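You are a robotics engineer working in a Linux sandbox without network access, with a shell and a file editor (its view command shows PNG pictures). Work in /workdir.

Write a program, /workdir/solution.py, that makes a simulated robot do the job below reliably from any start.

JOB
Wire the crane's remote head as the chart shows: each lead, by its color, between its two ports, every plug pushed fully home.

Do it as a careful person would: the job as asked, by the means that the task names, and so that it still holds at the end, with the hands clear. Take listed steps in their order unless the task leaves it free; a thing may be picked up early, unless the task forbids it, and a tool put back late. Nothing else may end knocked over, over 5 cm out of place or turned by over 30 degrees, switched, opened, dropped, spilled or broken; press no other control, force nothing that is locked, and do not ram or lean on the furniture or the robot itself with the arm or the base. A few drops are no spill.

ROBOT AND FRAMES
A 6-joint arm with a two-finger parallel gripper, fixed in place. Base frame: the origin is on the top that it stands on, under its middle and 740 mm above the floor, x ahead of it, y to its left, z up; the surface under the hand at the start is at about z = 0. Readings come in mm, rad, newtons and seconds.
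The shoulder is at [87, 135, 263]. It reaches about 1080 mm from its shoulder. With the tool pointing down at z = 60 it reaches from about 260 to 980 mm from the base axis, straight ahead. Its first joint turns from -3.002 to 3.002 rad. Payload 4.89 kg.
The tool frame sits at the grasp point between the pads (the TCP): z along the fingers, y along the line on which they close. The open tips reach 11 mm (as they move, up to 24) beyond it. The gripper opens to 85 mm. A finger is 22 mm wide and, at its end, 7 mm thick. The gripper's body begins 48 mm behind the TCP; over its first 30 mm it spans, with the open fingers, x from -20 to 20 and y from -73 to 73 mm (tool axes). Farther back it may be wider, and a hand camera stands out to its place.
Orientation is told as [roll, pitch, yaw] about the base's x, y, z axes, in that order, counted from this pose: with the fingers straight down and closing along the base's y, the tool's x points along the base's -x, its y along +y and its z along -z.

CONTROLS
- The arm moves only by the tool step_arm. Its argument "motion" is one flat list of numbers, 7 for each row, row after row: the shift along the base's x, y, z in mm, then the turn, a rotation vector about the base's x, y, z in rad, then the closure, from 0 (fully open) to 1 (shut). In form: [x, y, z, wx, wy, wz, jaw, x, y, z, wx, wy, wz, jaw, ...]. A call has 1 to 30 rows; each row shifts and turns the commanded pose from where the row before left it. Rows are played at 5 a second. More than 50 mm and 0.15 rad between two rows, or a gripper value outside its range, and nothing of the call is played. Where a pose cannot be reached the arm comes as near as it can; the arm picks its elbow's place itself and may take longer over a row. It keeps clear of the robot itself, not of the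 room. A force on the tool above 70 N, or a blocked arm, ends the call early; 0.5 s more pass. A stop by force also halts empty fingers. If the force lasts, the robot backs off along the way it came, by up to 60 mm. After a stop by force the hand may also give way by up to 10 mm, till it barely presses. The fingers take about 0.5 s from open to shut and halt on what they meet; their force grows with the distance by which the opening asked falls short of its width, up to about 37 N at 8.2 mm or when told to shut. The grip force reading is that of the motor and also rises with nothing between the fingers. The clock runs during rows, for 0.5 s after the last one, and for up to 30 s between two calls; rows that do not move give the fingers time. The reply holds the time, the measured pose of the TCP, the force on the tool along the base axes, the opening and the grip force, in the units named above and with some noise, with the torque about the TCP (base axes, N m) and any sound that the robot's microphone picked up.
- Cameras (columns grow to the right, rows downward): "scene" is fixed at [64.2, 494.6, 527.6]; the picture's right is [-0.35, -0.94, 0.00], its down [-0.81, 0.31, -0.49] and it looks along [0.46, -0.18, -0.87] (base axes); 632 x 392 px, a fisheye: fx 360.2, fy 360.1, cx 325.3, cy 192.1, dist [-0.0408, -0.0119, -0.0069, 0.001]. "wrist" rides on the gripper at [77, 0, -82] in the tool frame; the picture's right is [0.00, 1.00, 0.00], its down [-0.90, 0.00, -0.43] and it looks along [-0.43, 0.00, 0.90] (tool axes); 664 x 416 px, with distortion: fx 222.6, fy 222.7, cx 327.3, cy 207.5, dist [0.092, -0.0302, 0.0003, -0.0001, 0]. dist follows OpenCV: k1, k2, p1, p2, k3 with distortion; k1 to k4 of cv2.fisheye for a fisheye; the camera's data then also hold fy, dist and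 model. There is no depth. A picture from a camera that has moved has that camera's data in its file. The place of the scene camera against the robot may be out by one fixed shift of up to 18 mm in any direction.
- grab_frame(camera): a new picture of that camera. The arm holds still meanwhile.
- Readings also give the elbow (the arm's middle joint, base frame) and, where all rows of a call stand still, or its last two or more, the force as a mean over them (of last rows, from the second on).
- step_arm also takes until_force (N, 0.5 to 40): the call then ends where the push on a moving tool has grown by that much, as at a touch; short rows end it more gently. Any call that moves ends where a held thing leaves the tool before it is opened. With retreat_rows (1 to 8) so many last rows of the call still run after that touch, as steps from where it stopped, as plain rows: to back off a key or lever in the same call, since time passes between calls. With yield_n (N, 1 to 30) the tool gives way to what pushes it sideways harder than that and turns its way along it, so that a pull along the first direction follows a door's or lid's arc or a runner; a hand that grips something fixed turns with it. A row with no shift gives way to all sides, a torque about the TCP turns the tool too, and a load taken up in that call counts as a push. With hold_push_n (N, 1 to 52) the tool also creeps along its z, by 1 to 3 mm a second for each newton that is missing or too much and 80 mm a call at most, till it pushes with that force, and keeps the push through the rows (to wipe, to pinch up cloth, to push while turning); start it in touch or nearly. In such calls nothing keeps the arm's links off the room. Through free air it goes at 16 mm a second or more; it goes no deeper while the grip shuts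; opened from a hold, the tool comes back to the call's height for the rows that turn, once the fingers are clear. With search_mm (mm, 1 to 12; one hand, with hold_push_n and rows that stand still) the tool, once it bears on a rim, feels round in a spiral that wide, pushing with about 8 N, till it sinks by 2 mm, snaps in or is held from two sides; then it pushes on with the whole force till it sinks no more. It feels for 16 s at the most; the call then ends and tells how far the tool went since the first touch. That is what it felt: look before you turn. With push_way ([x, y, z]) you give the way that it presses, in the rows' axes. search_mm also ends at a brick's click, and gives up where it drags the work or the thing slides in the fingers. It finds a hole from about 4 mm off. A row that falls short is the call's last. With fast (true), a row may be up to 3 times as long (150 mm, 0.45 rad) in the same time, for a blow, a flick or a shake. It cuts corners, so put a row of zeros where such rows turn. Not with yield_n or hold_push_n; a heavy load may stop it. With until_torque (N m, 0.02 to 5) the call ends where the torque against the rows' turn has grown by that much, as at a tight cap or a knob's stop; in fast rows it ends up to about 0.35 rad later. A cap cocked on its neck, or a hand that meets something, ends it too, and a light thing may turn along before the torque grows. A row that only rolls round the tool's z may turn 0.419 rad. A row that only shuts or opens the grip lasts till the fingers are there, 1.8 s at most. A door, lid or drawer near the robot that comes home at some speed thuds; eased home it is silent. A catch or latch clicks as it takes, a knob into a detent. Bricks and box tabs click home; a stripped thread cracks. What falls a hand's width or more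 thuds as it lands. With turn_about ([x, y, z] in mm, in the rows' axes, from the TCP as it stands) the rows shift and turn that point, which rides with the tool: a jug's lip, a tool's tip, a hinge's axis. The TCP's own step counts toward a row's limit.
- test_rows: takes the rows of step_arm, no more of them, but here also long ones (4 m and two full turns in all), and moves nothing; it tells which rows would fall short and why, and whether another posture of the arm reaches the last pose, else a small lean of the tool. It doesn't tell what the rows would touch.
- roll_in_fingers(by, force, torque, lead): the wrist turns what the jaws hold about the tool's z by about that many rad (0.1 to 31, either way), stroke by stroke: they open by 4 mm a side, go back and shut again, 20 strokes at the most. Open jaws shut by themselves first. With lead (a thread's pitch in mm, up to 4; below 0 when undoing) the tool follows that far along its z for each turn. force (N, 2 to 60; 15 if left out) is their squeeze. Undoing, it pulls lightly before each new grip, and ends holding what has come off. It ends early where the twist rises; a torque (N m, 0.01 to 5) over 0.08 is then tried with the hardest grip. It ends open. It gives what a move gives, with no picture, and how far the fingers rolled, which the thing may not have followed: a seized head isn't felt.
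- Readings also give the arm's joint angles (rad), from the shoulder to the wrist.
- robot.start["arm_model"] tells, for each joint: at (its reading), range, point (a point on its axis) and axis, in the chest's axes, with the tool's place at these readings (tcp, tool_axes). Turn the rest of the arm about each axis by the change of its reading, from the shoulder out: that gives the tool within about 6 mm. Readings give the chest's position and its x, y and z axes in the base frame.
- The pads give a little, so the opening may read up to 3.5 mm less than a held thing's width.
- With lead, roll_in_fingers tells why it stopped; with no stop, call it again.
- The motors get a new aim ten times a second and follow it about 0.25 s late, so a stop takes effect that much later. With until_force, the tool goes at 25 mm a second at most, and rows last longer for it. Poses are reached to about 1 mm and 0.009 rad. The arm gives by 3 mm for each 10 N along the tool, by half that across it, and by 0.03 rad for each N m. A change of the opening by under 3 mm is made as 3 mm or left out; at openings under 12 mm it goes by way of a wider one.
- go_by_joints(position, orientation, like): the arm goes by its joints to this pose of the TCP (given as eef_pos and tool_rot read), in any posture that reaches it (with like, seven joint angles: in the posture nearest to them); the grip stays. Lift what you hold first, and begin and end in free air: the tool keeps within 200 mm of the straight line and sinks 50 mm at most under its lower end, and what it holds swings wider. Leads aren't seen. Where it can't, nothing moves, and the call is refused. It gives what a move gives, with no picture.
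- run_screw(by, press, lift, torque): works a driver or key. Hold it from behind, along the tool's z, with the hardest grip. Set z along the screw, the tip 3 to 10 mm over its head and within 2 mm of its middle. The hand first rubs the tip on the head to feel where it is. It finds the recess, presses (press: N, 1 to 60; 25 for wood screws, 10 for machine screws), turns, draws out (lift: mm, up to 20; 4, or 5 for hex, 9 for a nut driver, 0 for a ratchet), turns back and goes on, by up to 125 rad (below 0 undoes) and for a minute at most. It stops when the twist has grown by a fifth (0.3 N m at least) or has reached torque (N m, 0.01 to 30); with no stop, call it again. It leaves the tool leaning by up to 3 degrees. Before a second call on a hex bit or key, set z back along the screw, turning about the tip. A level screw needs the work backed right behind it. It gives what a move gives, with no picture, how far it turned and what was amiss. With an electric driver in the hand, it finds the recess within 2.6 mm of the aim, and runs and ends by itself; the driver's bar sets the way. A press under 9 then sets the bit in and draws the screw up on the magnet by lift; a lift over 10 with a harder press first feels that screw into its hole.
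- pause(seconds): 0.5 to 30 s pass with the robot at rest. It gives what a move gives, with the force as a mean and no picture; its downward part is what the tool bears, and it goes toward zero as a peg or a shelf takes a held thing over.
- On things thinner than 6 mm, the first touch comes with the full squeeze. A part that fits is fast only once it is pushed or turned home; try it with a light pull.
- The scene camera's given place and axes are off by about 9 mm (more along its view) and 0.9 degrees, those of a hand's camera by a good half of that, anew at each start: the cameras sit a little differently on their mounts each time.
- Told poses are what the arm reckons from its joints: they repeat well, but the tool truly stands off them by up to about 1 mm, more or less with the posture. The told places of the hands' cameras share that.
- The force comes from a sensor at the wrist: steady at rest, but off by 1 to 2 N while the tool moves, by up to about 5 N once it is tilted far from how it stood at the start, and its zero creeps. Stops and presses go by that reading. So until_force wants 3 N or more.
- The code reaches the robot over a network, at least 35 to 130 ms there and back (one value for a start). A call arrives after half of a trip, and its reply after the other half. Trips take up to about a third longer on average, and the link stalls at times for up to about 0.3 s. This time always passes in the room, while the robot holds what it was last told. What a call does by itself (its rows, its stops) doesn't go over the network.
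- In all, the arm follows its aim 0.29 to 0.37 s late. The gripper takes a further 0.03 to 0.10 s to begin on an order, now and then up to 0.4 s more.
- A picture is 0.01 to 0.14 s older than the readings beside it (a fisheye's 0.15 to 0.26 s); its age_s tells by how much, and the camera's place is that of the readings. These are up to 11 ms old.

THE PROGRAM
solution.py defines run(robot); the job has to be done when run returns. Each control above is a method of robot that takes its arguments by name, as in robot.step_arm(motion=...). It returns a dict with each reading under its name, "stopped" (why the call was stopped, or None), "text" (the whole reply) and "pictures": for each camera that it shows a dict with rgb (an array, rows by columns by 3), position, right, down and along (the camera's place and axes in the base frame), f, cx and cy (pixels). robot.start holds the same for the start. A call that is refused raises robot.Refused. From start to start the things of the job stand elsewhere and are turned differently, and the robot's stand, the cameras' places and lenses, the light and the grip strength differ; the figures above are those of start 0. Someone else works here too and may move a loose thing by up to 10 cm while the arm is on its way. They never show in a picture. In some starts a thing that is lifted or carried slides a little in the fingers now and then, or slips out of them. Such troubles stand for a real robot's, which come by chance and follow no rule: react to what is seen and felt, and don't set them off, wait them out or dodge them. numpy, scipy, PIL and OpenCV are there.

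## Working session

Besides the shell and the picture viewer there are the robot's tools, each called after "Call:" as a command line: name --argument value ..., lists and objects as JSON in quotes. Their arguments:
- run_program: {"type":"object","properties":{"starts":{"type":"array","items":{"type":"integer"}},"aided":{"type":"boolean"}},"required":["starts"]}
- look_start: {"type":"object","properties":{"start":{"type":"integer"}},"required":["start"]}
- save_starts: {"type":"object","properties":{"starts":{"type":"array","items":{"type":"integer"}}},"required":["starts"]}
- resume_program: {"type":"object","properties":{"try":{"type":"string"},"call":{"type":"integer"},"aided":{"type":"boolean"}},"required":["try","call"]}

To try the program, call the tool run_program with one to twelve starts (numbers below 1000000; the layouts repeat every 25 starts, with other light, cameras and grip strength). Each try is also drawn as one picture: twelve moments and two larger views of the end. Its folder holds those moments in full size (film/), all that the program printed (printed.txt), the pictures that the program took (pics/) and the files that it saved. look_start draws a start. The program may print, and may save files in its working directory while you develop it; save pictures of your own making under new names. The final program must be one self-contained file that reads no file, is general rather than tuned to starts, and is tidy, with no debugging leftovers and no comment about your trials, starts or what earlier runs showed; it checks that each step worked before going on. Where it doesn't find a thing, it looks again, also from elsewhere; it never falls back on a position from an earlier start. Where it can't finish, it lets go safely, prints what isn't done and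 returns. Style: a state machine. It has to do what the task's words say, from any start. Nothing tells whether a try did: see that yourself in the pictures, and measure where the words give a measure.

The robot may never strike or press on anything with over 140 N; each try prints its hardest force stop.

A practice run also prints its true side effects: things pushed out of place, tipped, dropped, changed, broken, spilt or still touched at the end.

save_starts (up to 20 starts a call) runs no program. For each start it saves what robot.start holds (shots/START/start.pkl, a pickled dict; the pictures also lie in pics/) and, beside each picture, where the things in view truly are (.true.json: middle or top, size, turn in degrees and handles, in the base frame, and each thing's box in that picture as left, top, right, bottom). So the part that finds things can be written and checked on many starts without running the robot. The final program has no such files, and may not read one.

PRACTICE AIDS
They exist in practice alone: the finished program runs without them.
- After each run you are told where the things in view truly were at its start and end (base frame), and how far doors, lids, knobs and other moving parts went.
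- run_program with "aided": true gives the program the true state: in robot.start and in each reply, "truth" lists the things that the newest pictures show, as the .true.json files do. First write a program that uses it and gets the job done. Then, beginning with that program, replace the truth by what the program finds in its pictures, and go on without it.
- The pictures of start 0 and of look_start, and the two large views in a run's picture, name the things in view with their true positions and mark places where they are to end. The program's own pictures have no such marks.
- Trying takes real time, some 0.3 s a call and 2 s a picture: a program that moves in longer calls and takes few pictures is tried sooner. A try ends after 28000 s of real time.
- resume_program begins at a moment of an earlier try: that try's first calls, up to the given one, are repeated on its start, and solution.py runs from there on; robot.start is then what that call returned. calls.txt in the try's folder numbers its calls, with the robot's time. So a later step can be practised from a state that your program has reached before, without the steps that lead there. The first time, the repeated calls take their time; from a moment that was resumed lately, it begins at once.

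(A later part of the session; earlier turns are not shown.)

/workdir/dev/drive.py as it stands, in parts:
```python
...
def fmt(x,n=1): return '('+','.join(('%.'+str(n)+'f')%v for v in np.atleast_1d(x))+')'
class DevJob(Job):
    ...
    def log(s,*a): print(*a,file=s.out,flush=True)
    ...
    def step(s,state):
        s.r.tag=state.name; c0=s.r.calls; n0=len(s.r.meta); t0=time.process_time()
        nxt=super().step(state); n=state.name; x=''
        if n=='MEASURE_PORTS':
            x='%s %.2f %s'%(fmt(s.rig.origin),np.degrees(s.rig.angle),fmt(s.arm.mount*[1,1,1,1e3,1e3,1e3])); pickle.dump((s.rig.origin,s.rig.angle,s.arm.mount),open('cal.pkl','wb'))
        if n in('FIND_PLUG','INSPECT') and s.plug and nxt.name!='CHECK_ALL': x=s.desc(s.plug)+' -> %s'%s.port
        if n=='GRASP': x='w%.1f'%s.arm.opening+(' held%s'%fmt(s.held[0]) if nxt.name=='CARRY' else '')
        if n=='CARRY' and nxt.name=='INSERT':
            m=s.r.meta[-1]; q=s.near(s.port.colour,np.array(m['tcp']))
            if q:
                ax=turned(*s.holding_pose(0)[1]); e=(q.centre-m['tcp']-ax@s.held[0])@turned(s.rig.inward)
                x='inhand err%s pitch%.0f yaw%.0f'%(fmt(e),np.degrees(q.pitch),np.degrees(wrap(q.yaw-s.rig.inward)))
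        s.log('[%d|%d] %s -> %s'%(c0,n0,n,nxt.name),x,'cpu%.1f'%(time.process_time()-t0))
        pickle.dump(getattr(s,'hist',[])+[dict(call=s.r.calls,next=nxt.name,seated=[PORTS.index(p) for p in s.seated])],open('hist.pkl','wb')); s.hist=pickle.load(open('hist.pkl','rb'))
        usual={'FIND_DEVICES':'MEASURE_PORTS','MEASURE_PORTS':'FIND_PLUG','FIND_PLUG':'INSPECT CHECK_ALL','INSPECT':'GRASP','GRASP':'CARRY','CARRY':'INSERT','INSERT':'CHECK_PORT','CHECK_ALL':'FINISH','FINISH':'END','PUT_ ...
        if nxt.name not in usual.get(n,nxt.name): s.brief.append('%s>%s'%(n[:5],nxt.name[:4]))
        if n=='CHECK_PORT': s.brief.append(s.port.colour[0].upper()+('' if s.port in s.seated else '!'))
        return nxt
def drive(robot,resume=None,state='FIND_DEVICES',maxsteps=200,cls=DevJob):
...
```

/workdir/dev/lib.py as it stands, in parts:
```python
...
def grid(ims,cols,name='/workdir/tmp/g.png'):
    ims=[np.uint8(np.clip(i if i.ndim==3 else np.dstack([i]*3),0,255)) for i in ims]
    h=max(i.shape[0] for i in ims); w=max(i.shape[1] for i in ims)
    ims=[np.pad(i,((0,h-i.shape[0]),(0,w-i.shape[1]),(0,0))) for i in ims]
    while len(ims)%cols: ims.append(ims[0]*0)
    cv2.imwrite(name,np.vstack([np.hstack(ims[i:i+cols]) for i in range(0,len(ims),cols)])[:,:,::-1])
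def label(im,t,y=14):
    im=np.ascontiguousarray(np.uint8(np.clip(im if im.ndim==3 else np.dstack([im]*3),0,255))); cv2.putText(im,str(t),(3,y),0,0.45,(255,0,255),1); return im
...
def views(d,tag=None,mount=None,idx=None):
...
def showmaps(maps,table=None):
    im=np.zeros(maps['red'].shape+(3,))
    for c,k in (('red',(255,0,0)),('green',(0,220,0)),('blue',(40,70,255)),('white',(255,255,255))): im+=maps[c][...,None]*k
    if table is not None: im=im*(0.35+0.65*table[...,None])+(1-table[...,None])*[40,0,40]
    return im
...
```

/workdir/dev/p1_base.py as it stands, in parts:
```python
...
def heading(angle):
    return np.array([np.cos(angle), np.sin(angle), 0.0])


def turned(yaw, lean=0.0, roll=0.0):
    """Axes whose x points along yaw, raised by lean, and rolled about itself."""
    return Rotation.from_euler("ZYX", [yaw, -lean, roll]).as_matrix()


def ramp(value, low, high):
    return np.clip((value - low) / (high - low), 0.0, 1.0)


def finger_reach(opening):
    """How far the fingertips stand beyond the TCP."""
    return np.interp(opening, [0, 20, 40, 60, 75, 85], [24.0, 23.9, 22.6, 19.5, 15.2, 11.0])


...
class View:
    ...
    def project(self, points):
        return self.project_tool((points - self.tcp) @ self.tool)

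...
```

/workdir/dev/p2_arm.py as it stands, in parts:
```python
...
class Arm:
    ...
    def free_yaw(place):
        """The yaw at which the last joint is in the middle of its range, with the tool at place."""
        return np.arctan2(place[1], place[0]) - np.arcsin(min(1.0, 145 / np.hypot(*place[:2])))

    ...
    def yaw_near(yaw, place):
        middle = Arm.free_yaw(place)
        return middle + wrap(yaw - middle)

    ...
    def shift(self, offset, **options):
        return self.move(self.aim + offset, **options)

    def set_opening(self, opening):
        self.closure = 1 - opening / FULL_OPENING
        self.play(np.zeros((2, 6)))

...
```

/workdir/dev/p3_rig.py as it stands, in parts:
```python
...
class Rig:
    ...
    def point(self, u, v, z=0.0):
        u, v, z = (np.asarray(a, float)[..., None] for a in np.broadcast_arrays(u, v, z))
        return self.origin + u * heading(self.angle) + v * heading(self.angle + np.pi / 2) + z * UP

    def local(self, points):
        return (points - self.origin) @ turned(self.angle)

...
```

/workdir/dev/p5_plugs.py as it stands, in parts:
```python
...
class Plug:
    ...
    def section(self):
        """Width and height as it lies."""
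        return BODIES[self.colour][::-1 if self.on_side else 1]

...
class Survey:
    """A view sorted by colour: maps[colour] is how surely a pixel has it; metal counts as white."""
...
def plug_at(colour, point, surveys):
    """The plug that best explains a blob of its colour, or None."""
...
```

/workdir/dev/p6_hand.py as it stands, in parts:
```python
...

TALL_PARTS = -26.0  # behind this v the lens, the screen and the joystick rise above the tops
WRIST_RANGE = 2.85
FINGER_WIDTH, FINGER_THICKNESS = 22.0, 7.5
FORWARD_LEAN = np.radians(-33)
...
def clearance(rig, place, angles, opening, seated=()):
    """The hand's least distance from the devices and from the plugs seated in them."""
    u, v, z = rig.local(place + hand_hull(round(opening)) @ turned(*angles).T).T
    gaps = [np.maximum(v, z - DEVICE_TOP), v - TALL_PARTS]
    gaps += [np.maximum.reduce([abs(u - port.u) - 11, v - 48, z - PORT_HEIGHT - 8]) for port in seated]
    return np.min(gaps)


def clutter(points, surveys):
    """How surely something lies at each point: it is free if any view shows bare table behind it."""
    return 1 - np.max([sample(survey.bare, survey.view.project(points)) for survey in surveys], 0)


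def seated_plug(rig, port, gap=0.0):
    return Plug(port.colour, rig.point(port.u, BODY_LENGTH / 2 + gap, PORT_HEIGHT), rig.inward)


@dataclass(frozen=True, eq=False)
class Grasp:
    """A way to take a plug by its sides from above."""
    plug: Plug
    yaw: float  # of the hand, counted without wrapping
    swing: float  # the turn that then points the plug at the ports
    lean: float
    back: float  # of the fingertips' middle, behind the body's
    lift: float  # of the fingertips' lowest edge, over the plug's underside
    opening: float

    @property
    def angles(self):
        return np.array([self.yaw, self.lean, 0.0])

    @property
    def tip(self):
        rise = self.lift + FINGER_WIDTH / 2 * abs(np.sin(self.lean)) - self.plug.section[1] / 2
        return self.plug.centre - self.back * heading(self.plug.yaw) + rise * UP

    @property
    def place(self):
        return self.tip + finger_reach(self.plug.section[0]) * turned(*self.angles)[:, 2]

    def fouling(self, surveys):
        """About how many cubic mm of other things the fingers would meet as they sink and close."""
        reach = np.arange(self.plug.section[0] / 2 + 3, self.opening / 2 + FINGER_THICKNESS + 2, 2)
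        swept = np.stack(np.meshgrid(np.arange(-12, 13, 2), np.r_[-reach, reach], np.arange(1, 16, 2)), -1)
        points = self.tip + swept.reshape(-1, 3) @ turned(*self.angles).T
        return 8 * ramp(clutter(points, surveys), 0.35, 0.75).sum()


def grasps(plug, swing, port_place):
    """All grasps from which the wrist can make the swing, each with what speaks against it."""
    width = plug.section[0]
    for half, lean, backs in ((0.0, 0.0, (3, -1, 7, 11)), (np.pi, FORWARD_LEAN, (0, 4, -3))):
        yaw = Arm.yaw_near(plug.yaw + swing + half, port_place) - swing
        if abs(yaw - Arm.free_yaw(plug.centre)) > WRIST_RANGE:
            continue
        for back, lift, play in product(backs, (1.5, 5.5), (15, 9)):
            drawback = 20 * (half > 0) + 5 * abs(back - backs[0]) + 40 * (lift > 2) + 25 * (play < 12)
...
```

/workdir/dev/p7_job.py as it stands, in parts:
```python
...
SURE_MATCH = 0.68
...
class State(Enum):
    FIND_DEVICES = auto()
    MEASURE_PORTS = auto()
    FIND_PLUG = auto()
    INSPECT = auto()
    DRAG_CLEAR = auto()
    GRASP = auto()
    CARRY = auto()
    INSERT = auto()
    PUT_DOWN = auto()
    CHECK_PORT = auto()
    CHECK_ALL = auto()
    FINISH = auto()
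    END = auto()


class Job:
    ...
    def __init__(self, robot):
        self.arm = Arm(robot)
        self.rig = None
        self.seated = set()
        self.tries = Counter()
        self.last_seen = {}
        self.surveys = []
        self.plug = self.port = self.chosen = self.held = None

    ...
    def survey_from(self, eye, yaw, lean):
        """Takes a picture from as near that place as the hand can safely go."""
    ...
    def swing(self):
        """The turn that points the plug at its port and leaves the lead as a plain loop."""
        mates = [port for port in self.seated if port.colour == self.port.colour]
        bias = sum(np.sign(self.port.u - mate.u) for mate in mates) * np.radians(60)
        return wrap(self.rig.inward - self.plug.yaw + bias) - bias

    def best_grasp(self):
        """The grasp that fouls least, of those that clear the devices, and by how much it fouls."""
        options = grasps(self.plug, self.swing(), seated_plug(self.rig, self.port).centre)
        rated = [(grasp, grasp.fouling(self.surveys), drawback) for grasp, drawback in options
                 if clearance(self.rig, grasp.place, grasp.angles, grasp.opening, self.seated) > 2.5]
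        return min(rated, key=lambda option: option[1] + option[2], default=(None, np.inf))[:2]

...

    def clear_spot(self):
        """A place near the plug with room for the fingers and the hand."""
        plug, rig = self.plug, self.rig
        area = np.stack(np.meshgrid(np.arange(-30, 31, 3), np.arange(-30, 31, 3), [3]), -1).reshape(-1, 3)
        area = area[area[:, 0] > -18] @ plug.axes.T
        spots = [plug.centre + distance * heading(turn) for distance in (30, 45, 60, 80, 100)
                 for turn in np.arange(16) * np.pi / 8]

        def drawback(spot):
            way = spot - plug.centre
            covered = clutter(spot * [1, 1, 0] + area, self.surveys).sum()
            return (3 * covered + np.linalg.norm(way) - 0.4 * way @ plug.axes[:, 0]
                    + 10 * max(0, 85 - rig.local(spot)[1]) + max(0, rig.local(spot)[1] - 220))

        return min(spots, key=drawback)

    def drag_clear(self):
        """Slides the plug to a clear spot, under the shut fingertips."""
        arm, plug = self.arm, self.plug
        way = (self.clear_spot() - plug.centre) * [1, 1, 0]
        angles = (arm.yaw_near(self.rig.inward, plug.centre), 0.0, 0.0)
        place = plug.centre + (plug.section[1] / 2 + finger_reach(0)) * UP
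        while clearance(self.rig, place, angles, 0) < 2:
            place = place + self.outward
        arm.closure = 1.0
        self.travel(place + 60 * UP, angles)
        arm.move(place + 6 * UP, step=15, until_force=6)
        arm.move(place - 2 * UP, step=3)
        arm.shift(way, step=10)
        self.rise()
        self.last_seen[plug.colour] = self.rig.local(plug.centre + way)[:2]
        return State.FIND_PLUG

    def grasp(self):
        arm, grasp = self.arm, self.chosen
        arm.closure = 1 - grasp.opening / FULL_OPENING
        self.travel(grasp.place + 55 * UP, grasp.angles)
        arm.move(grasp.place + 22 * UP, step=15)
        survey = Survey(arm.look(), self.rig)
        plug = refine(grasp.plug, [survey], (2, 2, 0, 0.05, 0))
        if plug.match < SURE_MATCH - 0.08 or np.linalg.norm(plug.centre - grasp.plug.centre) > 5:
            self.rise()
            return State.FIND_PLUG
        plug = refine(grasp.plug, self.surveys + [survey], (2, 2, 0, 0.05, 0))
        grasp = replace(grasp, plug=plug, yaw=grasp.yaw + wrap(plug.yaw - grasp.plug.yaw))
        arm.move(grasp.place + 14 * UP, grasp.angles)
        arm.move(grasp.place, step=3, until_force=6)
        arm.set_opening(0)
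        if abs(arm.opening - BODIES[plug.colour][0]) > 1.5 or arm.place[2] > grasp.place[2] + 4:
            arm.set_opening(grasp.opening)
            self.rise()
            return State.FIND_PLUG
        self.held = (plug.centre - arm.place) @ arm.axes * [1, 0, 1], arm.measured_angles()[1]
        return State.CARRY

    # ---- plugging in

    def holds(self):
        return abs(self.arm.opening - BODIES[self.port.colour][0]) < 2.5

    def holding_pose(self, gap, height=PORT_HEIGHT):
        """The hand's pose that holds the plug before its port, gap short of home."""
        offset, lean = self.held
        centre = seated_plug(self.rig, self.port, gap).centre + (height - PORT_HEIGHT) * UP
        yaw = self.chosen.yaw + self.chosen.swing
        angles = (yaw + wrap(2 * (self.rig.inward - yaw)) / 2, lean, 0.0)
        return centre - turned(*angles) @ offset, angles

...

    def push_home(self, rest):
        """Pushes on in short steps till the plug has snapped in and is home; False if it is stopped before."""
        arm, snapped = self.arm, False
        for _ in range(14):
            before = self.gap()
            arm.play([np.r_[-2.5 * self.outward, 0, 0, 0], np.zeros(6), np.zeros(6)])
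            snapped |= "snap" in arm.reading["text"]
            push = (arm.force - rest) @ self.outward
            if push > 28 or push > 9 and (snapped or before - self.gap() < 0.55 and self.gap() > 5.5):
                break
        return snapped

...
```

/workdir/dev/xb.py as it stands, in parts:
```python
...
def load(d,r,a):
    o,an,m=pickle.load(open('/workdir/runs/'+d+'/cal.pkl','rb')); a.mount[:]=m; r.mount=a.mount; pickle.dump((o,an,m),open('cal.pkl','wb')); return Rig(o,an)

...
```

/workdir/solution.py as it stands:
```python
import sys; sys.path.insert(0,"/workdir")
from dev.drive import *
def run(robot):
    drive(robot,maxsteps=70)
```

```bash
cd /workdir; grep -n DRAG runs/018_start0/moves.txt | head -10 | cut -c1-220; python - <<'E'
from dev.lib import *
d='runs/018_start0'; o,an,m=pickle.load(open(d+'/cal.pkl','rb')); rig=Rig(o,an)
V=views(d); ims=[]
for i in (19,20,21,74,75,83,84):
    S=Survey(V[i],rig); ims+=[label(V[i].rgb,f'{i} {V[i].tag}')]
    if i>80: ims+=[showmaps(S.maps,S.table)]
grid(ims,3)
E
```

```text
103:103 DRAG_CLEAR t 171.1 13 {} [672.3, 294.0, 96.9] [0.002, 0.002, -1.571] F [0.7, 0.0, -0.1] w 0.0 26.3 q7 1.82  []
104:104 DRAG_CLEAR t 174.3 5 {'until_force': 6} [671.8, 292.9, 43.1] [0.002, 0.002, -1.571] F [0.0, 0.4, 0.1] w 0.0 26.6 q7 1.819  []
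105:105 DRAG_CLEAR t 175.9 4 {} [671.9, 293.1, 36.7] [0.002, 0.002, -1.571] F [-1.0, -0.1, 3.7] w 0.0 26.7 q7 1.819  []
106:106 DRAG_CLEAR t 178.2 7 {} [616.6, 315.3, 34.6] [0.002, 0.002, -1.571] F [-0.1, -0.3, -0.2] w 0.0 26.2 q7 1.874  []
107:107 DRAG_CLEAR t 179.9 4 {} [616.6, 316.0, 90.3] [0.002, 0.002, -1.571] F [0.0, -0.3, -0.4] w 0.0 26.8 q7 1.876  []
114:114 DRAG_CLEAR t 195.9 13 {} [661.2, 296.2, 97.4] [0.003, 0.002, -1.569] F [0.3, -0.5, -0.1] w 0.0 28.7 q7 1.826  []
115:115 DRAG_CLEAR t 199.0 5 {'until_force': 6} [661.4, 296.0, 43.4] [0.003, 0.002, -1.567] F [0.6, 0.0, 0.5] w 0.0 29.7 q7 1.824  []
116:116 DRAG_CLEAR t 200.7 4 {} [661.5, 296.2, 36.8] [0.003, 0.002, -1.567] F [-0.5, -0.2, 3.3] w 0.0 26.5 q7 1.824  []
117:117 DRAG_CLEAR t 202.7 6 {} [629.5, 328.1, 34.9] [0.0, 0.002, -1.567] F [0.2, 0.0, 0.2] w 0.0 29.3 q7 1.885  []
118:118 DRAG_CLEAR t 204.3 4 {} [629.3, 327.7, 90.9] [0.0, 0.002, -1.569] F [0.2, -0.4, 0.0] w 0.0 30.0 q7 1.885  []
```

View /workdir/tmp/g.png

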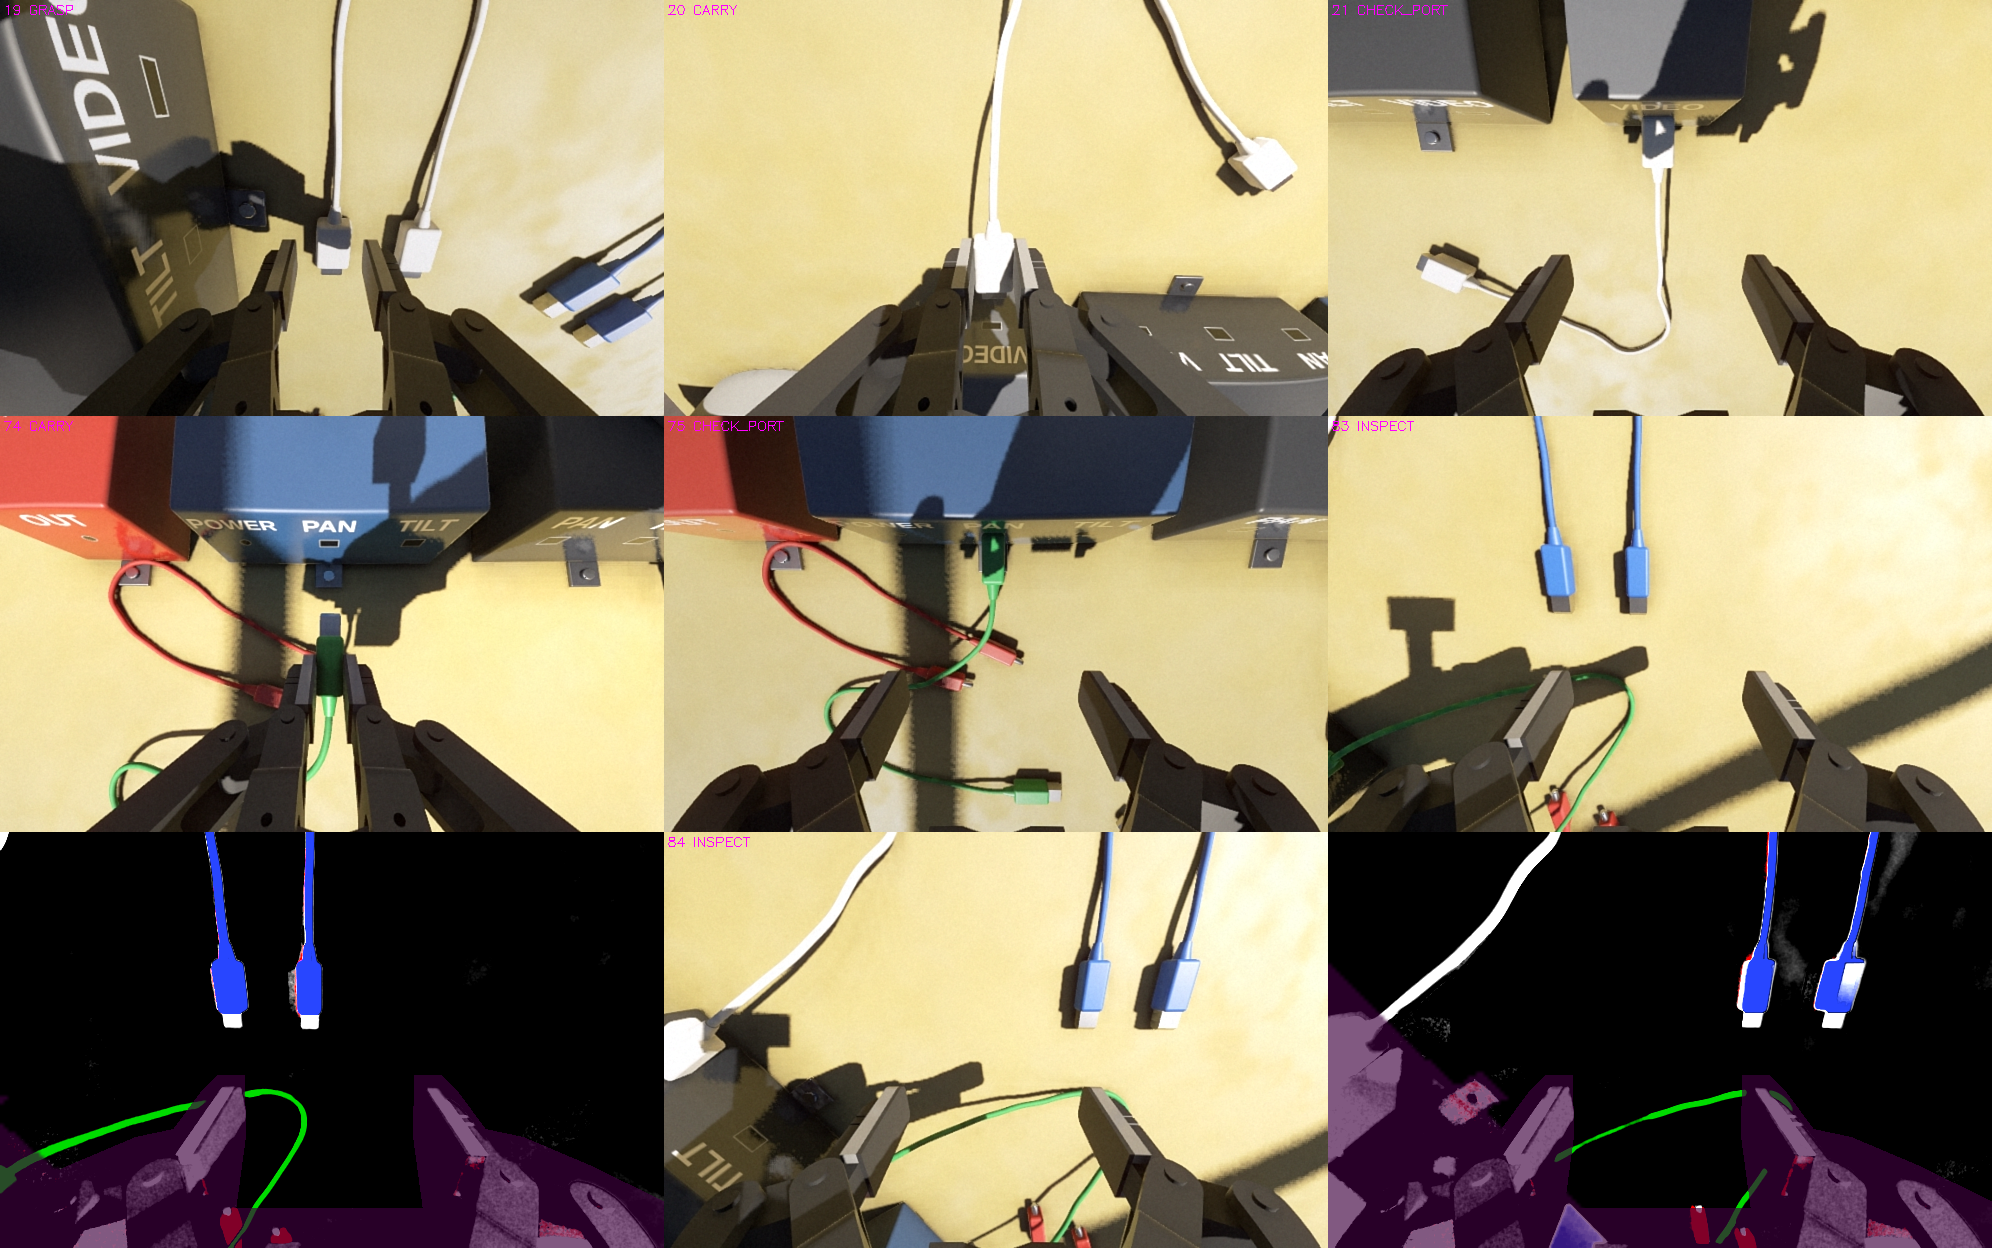

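```bash
cd /workdir; cat > tmp/c1.py <<'E'
from dev.lib import *
d='runs/018_start0'; o,an,m=pickle.load(open(d+'/cal.pkl','rb')); rig=Rig(o,an)
V=views(d,mount=m); ims=[]
B=[(-268,-162,-125,-28,76,225),(-462,-318,-85,-45,76,215),(-14,14,-99,-71,76,135)]
for i in (0,1,4,5,7,13):
    v=V[i]; im=cv2.resize(v.rgb,None,fx=1.5,fy=1.5,interpolation=cv2.INTER_CUBIC)
    for b in B:
        C=np.array(list(product(b[0:2],b[2:4],b[4:6])),float)
        for a in range(8):
            for k in (1,2,4):
                if not a&k:
                    P=v.project(rig.point(*np.linspace(C[a],C[a|k],8).T))
                    if P.min()>-90: cv2.polylines(im,[np.int32(P*1.5)],False,(255,0,255),1)
    ims.append(label(im,i))
grid(ims,2)
E
python tmp/c1.py
```

```text
(no output)
```

View /workdir/tmp/g.png

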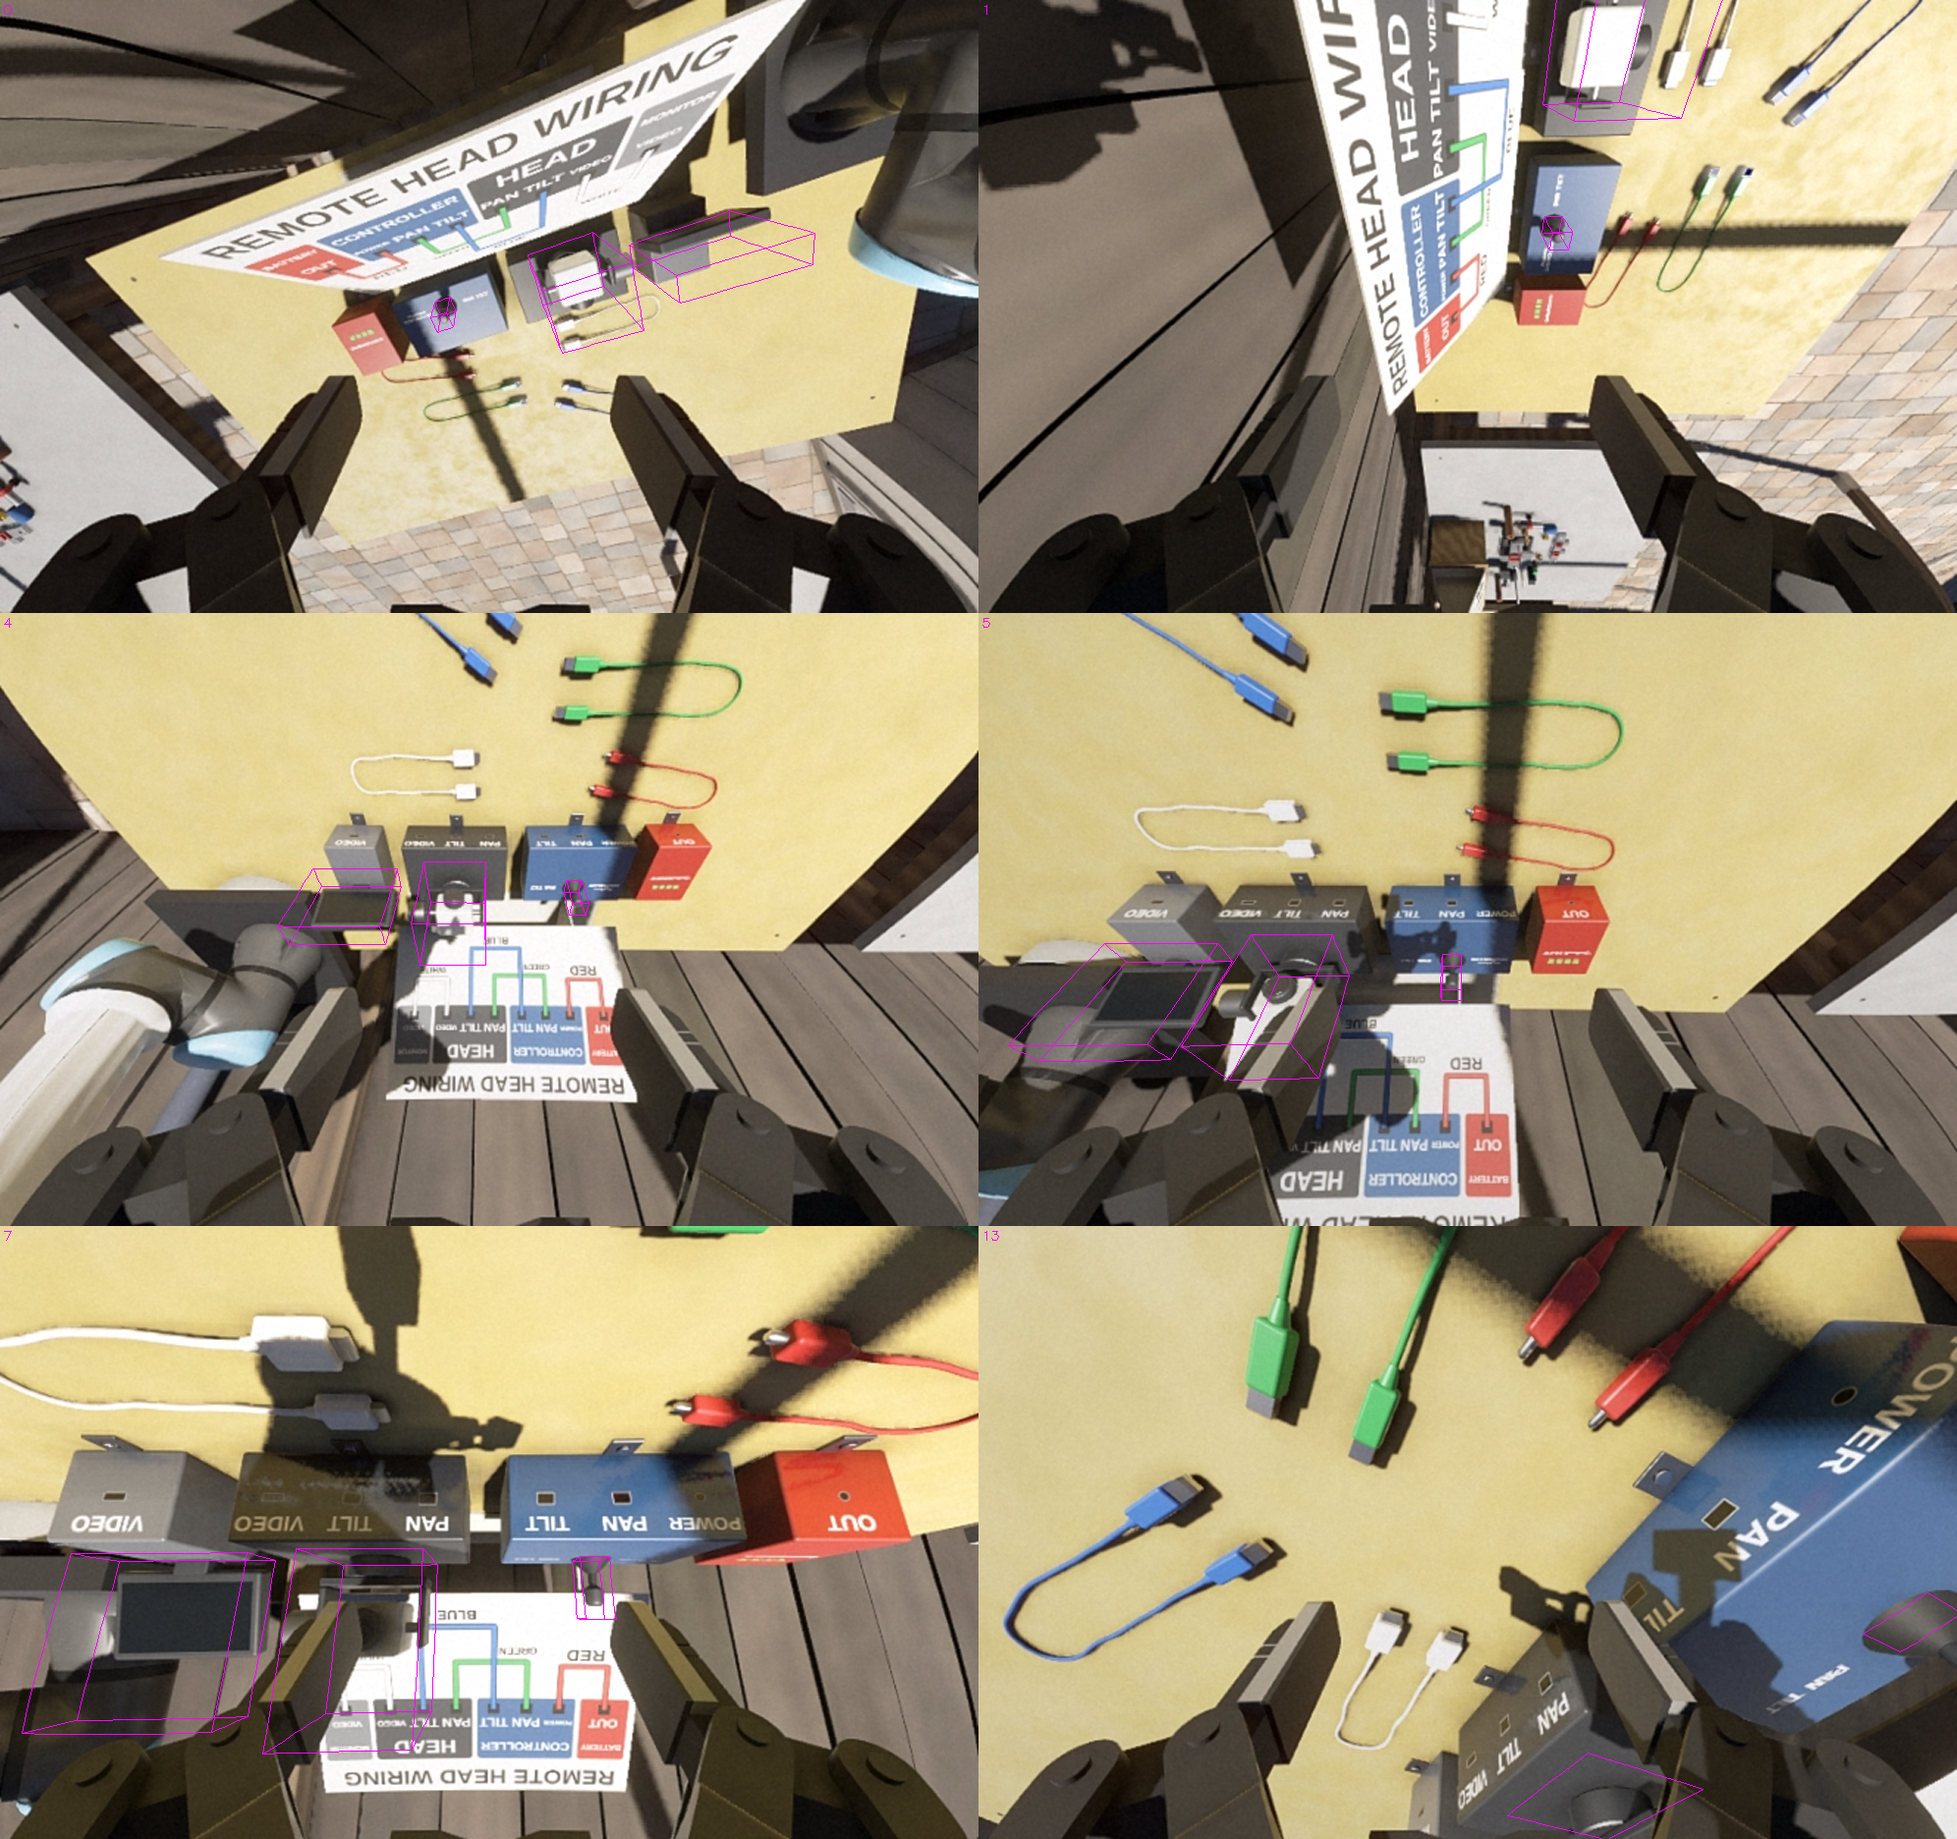

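```bash
cd /workdir; python - <<'E'
p='/workdir/dev/p6_hand.py'; s=open(p).read()
s=s.replace('''TALL_PARTS = -26.0  # behind this v the lens, the screen and the joystick rise above the tops
''','''FIXTURES = [(-110, 330, 0, DEVICE_TOP), (-220, 80, -28, 190), (-390, 80, -70, 190), (0, 25, -62, 140),
            (-120, 320, -140, 380)]  # the row, lens, screen, joystick and chart: u, half width, front v, top
''')
s=s.replace('''    gaps = [np.maximum(v, z - DEVICE_TOP), v - TALL_PARTS]
    gaps += [np.maximum.reduce([abs(u - port.u) - 11, v - 48, z - PORT_HEIGHT - 8]) for port in seated]
    return np.min(gaps)
''','''    boxes = FIXTURES + [(port.u, 11, 48, PORT_HEIGHT + 8) for port in seated]
    middle, half, front, top = np.array(boxes).T[..., None]
    return np.maximum.reduce([abs(u - middle) - half, v - front, z - top]).min()
''')
i=s.index('@dataclass(frozen=True, eq=False)\nclass Grasp')
s=s[:i]+'''@dataclass(frozen=True, eq=False)
class Grasp:
    """A way to take a plug by its sides from above."""
    plug: Plug
    yaw: float  # of the hand, counted without wrapping
    lean: float
    roll: float
    back: float  # of the fingertips' middle, behind the body's
    lift: float  # of the fingertips' lowest edge, over the plug's underside
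    opening: float

    @property
    def angles(self):
        return np.array([self.yaw, self.lean, self.roll])

    @property
    def tip(self):
        corner = np.abs(turned(*self.angles)[2, :2]) @ [FINGER_WIDTH / 2, self.opening / 2 + FINGER_THICKNESS]
        rise = self.lift + corner - self.plug.section[1] / 2
        return self.plug.centre - self.back * heading(self.plug.yaw) + rise * UP

    @property
    def place(self):
        return self.tip + finger_reach(self.plug.section[0]) * turned(*self.angles)[:, 2]

    def fouling(self, surveys):
        """About how many cubic mm of other things the fingers would meet as they sink and close."""
        reach = np.arange(self.plug.section[0] / 2 + 3.5, self.opening / 2 + FINGER_THICKNESS + 2, 2)
        swept = np.stack(np.meshgrid(np.arange(-12, 13, 2), np.r_[-reach, reach], np.arange(1, 16, 2)), -1)
        points = self.tip + swept.reshape(-1, 3) @ turned(*self.angles).T
        return 8 * ramp(clutter(points, surveys), 0.35, 0.75).sum()


def plugging_grasps(plug, swing, port_place):
    """Grasps from which the wrist can swing the plug into its port, each with what speaks against it."""
    for half, lean, backs in ((0.0, 0.0, (3, -1, 7, 11)), (np.pi, FORWARD_LEAN, (0, 4, -3))):
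        yaw = Arm.yaw_near(plug.yaw + swing + half, port_place) - swing
        if abs(yaw - Arm.free_yaw(plug.centre)) > WRIST_RANGE:
            continue
        for back, lift, play in product(backs, (1.5, 5.5), (15, 9)):
            drawback = 20 * (half > 0) + 5 * abs(back - backs[0]) + 40 * (lift > 2) + 25 * (play < 12)
            yield Grasp(plug, yaw, lean, 0.0, back, lift, plug.section[0] + play), drawback


def moving_grasps(plug):
    """Grasps that are good enough to move the plug aside, each with what speaks against it."""
    for half, lean, roll, back, lift, play in product((0.0, np.pi), (0, 25, -25), (0, -7, 7, -13, 13, -19, 19),
                                                      (2, -6, 10, -14, 18), (1.0, 5.5), (9, 15)):
        grasp = Grasp(plug, Arm.yaw_near(plug.yaw + half, plug.centre), *np.radians([lean, roll]), back, lift,
                      plug.section[0] + play)
        upper_pad = grasp.tip[2] + plug.section[0] / 2 * abs(np.sin(grasp.roll)) - 8 * abs(np.sin(grasp.lean))
        if abs(grasp.yaw - Arm.free_yaw(plug.centre)) < WRIST_RANGE and upper_pad < plug.centre[2] + 3.5:
            yield grasp, 3 * abs(roll) + 2 * abs(lean) + 5 * abs(back - 2) + 30 * (lift > 2) + 15 * (play < 12)
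'''
open(p,'w').write(s)

p='/workdir/dev/p7_job.py'; s=open(p).read()
s=s.replace("    DRAG_CLEAR = auto()\n    GRASP = auto()\n","    GRASP = auto()\n    MOVE_ASIDE = auto()\n")
s=s.replace("self.plug = self.port = self.chosen = self.held = None","self.plug = self.port = self.chosen = self.held = self.aside = None")
i=s.index('    def best_grasp(self):'); j=s.index('    def clear_spot(self):')
s=s[:i]+'''    def plugging_grasps(self):
        return plugging_grasps(self.plug, self.swing(), seated_plug(self.rig, self.port).centre)

    def best_grasp(self, options):
        """The best of the grasps that clear the devices, and by how much it fouls other things."""
        best = (np.inf, None, np.inf)
        for grasp, drawback in sorted(options, key=lambda option: option[1]):
            if drawback < best[0] and clearance(self.rig, grasp.place, grasp.angles, grasp.opening, self.seated) > 2.5:
                fouling = grasp.fouling(self.surveys)
                best = min(best, (drawback + max(0, fouling - 60), grasp, fouling), key=lambda option: option[0])
        return best[1:]

    def inspect(self):
        plug, yaw = self.plug, next(self.plugging_grasps())[0].yaw
        self.surveys = [self.survey_from(plug.centre + turned(yaw) @ [ahead, aside, 160], yaw, np.radians(-8))
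                        for ahead, aside in ((-10, 65), (-10, -65))]
        self.plug = plug_at(plug.colour, plug.centre, self.surveys)
        if not self.plug or self.plug.match < SURE_MATCH:
            return State.FIND_PLUG
        self.aside = None
        self.chosen, fouling = self.best_grasp(self.plugging_grasps())
        if fouling > 200:
            self.chosen, fouling = self.best_grasp(moving_grasps(self.plug))
            self.aside = self.clear_spot()
        return State.GRASP if self.chosen else State.FIND_PLUG

'''+s[j:]
i=s.index('    def drag_clear(self):'); j=s.index('    def grasp(self):')
s=s[:i]+s[j:]
s=s.replace('''        if abs(arm.opening - BODIES[plug.colour][0]) > 1.5 or''','''        if self.aside is not None and arm.opening > 3:
            return State.MOVE_ASIDE
        if abs(arm.opening - BODIES[plug.colour][0]) > 1.5 or''')
s=s.replace('''        return State.CARRY

''','''        return State.CARRY

    def move_aside(self):
        arm, grasp = self.arm, self.chosen
        way = (self.aside - grasp.plug.centre) * [1, 1, 0]
        arm.shift(7 * UP + 3 * self.outward, step=5)
        arm.shift(way, step=10, until_force=8)
        arm.shift(-6.5 * UP, step=3, until_force=6)
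        arm.set_opening(grasp.opening)
        self.rise()
        self.last_seen[grasp.plug.colour] = self.rig.local(self.aside)[:2]
        return State.FIND_PLUG

''')
s=s.replace("yaw = self.chosen.yaw + self.chosen.swing","yaw = self.chosen.yaw + self.swing()")
open(p,'w').write(s)

p='/workdir/dev/drive.py'; s=open(p).read()
i=s.index('    def best_grasp'); j=s.index('    def push_home')
s=s[:i]+'''    def best_grasp(s,o):
        g,f=super().best_grasp(o)
        if g: s.log('   grasp lean%.0f roll%.0f back%.0f lift%.1f op%.0f swing%.0f foul%.0f clr%.0f'%(np.degrees(g.lean),np.degrees(g.roll),g.back,g.lift,g.opening,np.degrees(s.swing()),f,clearance(s.rig,g.place,g.angles,g.opening,s.seated)))
        else: s.log('   no grasp')
        return g,f
'''+s[j:]
s=s.replace("'DRAG_CLEAR':'FIND_PLUG'","'MOVE_ASIDE':'FIND_PLUG'")
s=s.replace("        if n=='GRASP': x=","        if n=='MOVE_ASIDE': x='to '+fmt(s.rig.local(s.aside),0)\n        if n=='GRASP': x=")
open(p,'w').write(s)
E
sed -i 's/maxsteps=70/maxsteps=85/' solution.py; python -c "import solution"
```

```text
(no output)
```

Call:
run_program --starts '[1,2,3,4]' --aided true

```text
start 1: the program ran to its end; ended at 761 s after 536 calls; force stops 0; side effects: none; picture: runs/019_start1/film.png
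truly, at the start (base frame, mm): red lead middle [246.0, -721.0, 3.0]; red plug middle [238.0, -606.0, 7.0], turned 17.0 degrees; red plug middle [188.0, -622.0, 7.0], turned 17.0 degrees; green lead middle [394.0, -791.0, 3.0]; green plug middle [392.0, -659.0, 7.0], turned 12.0 degrees; green plug middle [341.0, -670.0, 7.0], turned 12.0 degrees; blue lead middle [323.0, -379.0, 3.0]; blue plug middle [301.0, -508.0, 7.0], turned 159.0 degrees; blue plug middle [253.0, -490.0, 7.0], turned 159.0 degrees; white lead middle [335.0, -470.0, 10.0]; white plug middle [349.0, -583.0, 7.0], turned 169.0 degrees; white plug middle [298.0, -573.0, 7.0], turned 169.0 degrees
truly, at the end (base frame, mm): red lead middle [267.0, -772.0, 13.0]; red plug middle [239.0, -609.0, 7.0], turned 23.0 degrees; red plug middle [141.0, -855.0, 40.0], turned 90.0 degrees; green lead middle [262.0, -614.0, 20.0]; green plug middle [140.0, -535.0, 40.0], turned 90.0 degrees; green plug middle [140.0, -690.0, 40.0], turned 90.0 degrees; blue lead middle [262.0, -551.0, 21.0]; blue plug middle [139.0, -630.0, 40.0], turned 90.0 degrees; blue plug middle [139.0, -475.0, 40.0], turned 90.0 degrees; white lead middle [246.0, -348.0, 27.0]
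Not done: red plug in battery OUT, red plug in controller POWER
W GRASP>MOVE rim W R! INSPE>FIND INSPE>FIND INSPE>FIND INSPE>FIND INSPE>FIND INSPE>FIND INSPE>FIND INSPE>FIND INSPE>FIND INSPE>FIND INSPE>FIND INSPE>FIND INSPE>FIND G G B B | calls 536 pics 182 t 760.5

start 2: the program ran to its end; ended at 568 s after 385 calls; force stops 0; side effects: none; picture: runs/019_start2/film.png
truly, at the start (base frame, mm): red lead middle [760.0, 303.0, 4.0]; red plug middle [663.0, 363.0, 7.0], turned 72.0 degrees; red plug middle [645.0, 313.0, 7.0], turned 71.0 degrees; green lead middle [649.0, 358.0, 3.0]; green plug middle [538.0, 429.0, 7.0], turned 69.0 degrees; green plug middle [520.0, 380.0, 7.0], turned 69.0 degrees; blue lead middle [312.0, 393.0, 4.0]; blue plug middle [427.0, 451.0, 7.0], turned -77.0 degrees; blue plug middle [445.0, 402.0, 7.0], turned -73.0 degrees; white lead middle [270.0, 358.0, 4.0]; white plug middle [382.0, 320.0, 7.0], turned -117.0 degrees; white plug middle [352.0, 281.0, 7.0], turned -120.0 degrees; wiring chart middle [520.0, -18.0, 183.0], turned -180.0 degrees
truly, at the end (base frame, mm): red lead middle [752.0, 350.0, 22.0]; red plug middle [700.0, 242.0, 40.0], turned -180.0 degrees; red plug middle [805.0, 242.0, 40.0], turned -180.0 degrees; green lead middle [564.0, 362.0, 20.0]; green plug middle [485.0, 240.0, 40.0], turned 180.0 degrees; green plug middle [640.0, 240.0, 40.0], turned 180.0 degrees; blue lead middle [465.0, 349.0, 24.0]; blue plug middle [580.0, 240.0, 40.0], turned -180.0 degrees; blue plug middle [425.0, 240.0, 40.0], turned -180.0 degrees; white lead middle [327.0, 345.0, 22.0]; white plug middle [365.0, 242.0, 40.0], turned 180.0 degrees; white plug middle [250.0, 242.0, 40.0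], turned 180.0 degrees
All eight plugs are home.
W W GRASP>MOVE GRASP>MOVE R INSPE>FIND GRASP>MOVE GRASP>MOVE INSPE>FIND R G G B B | calls 385 pics 90 t 567.8

start 3: the program ran to its end; ended at 763 s after 483 calls; force stops 0; side effects: none; picture: runs/019_start3/film.png
truly, at the start (base frame, mm): red lead middle [757.0, -333.0, 3.0]; red plug middle [711.0, -228.0, 7.0], turned 37.0 degrees; red plug middle [669.0, -259.0, 7.0], turned 37.0 degrees; green lead middle [620.0, -215.0, 3.0]; green plug middle [559.0, -164.0, 7.0], turned 15.0 degrees; green plug middle [509.0, -177.0, 7.0], turned 15.0 degrees; blue lead middle [462.0, 38.0, 3.0]; blue plug middle [587.0, -2.0, 7.0], turned -119.0 degrees; blue plug middle [562.0, -47.0, 7.0], turned -119.0 degrees; white lead middle [552.0, -58.0, 3.0]; white plug middle [657.0, -97.0, 7.0], turned -157.0 degrees; white plug middle [609.0, -117.0, 7.0], turned -157.0 degrees
truly, at the end (base frame, mm): red lead middle [744.0, -320.0, 22.0]; red plug middle [630.0, -360.0, 40.0], turned 135.0 degrees; red plug middle [704.0, -434.0, 40.0], turned 135.0 degrees; green lead middle [589.0, -164.0, 20.0]; green plug middle [477.0, -209.0, 40.0], turned 135.0 degrees; green plug middle [587.0, -319.0, 40.0], turned 135.0 degrees; blue lead middle [508.0, -17.0, 13.0]; blue plug middle [654.0, -46.0, 7.0], turned -130.0 degrees; blue plug middle [434.0, -167.0, 40.0], turned 135.0 degrees; white lead middle [461.0, 70.0, 5.0]; white plug middle [490.0, -48.0, 7.0], turned 148.0 degrees; white plug middle [375.0, 25.0, 7.0], turned 99.0 degrees
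rim rim INSER>PUT_ GRASP>FIND GRASP>FIND GRASP>FIND GRASP>FIND GRASP>FIND GRASP>FIND GRASP>FIND GRASP>FIND GRASP>FIND GRASP>FIND GRASP>FIND GRASP>FIND GRASP>FIND R R GRASP>MOVE G INSPE>FIND G B | calls 483 pics 114 t 763.0

start 4: the program ran to its end; ended at 676 s after 440 calls; force stops 0; side effects: none; picture: runs/019_start4/film.png
truly, at the start (base frame, mm): red lead middle [827.0, 310.0, 3.0]; red plug middle [735.0, 379.0, 7.0], turned 66.0 degrees; red plug middle [714.0, 331.0, 7.0], turned 66.0 degrees; green lead middle [711.0, 384.0, 3.0]; green plug middle [582.0, 410.0, 7.0], turned 90.0 degrees; green plug middle [582.0, 358.0, 7.0], turned 90.0 degrees; blue lead middle [261.0, 356.0, 3.0]; blue plug middle [389.0, 387.0, 7.0], turned -88.0 degrees; blue plug middle [391.0, 335.0, 7.0], turned -88.0 degrees; white lead middle [400.0, 334.0, 3.0]; white plug middle [514.0, 349.0, 7.0], turned -96.0 degrees; white plug middle [509.0, 298.0, 7.0], turned -95.0 degrees; wiring chart middle [541.0, -20.0, 183.0], turned 180.0 degrees
truly, at the end (base frame, mm): red lead middle [752.0, 350.0, 22.0]; red plug middle [700.0, 241.0, 40.0], turned 180.0 degrees; red plug middle [805.0, 241.0, 40.0], turned -180.0 degrees; green lead middle [588.0, 347.0, 45.0]; green plug middle [485.0, 240.0, 40.0], turned 180.0 degrees; green plug middle [640.0, 240.0, 40.0], turned -180.0 degrees; blue lead middle [509.0, 361.0, 23.0]; blue plug middle [425.0, 240.0, 40.0], turned 180.0 degrees; white lead middle [349.0, 347.0, 33.0]; white plug middle [487.0, 342.0, 11.0], turned -103.0 degrees; white plug middle [250.0, 242.0, 40.0], turned -180.0 degrees; wiring chart middle [541.0, -20.0, 183.0], turned 180.0 degrees
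W W R R G G GRASP>FIND GRASP>FIND rim rim INSER>PUT_ B B CHECK>FIND GRASP>FIND GRASP>MOVE GRASP>FIND GRASP>FIND INSPE>FIND GRASP>FIND GRASP>FIND | calls 440 pics 109 t 676.1
```

```bash
cd /workdir; ls -d runs/* | tail -4
```

```text
runs/019_start1
runs/019_start2
runs/019_start3
runs/019_start4
```

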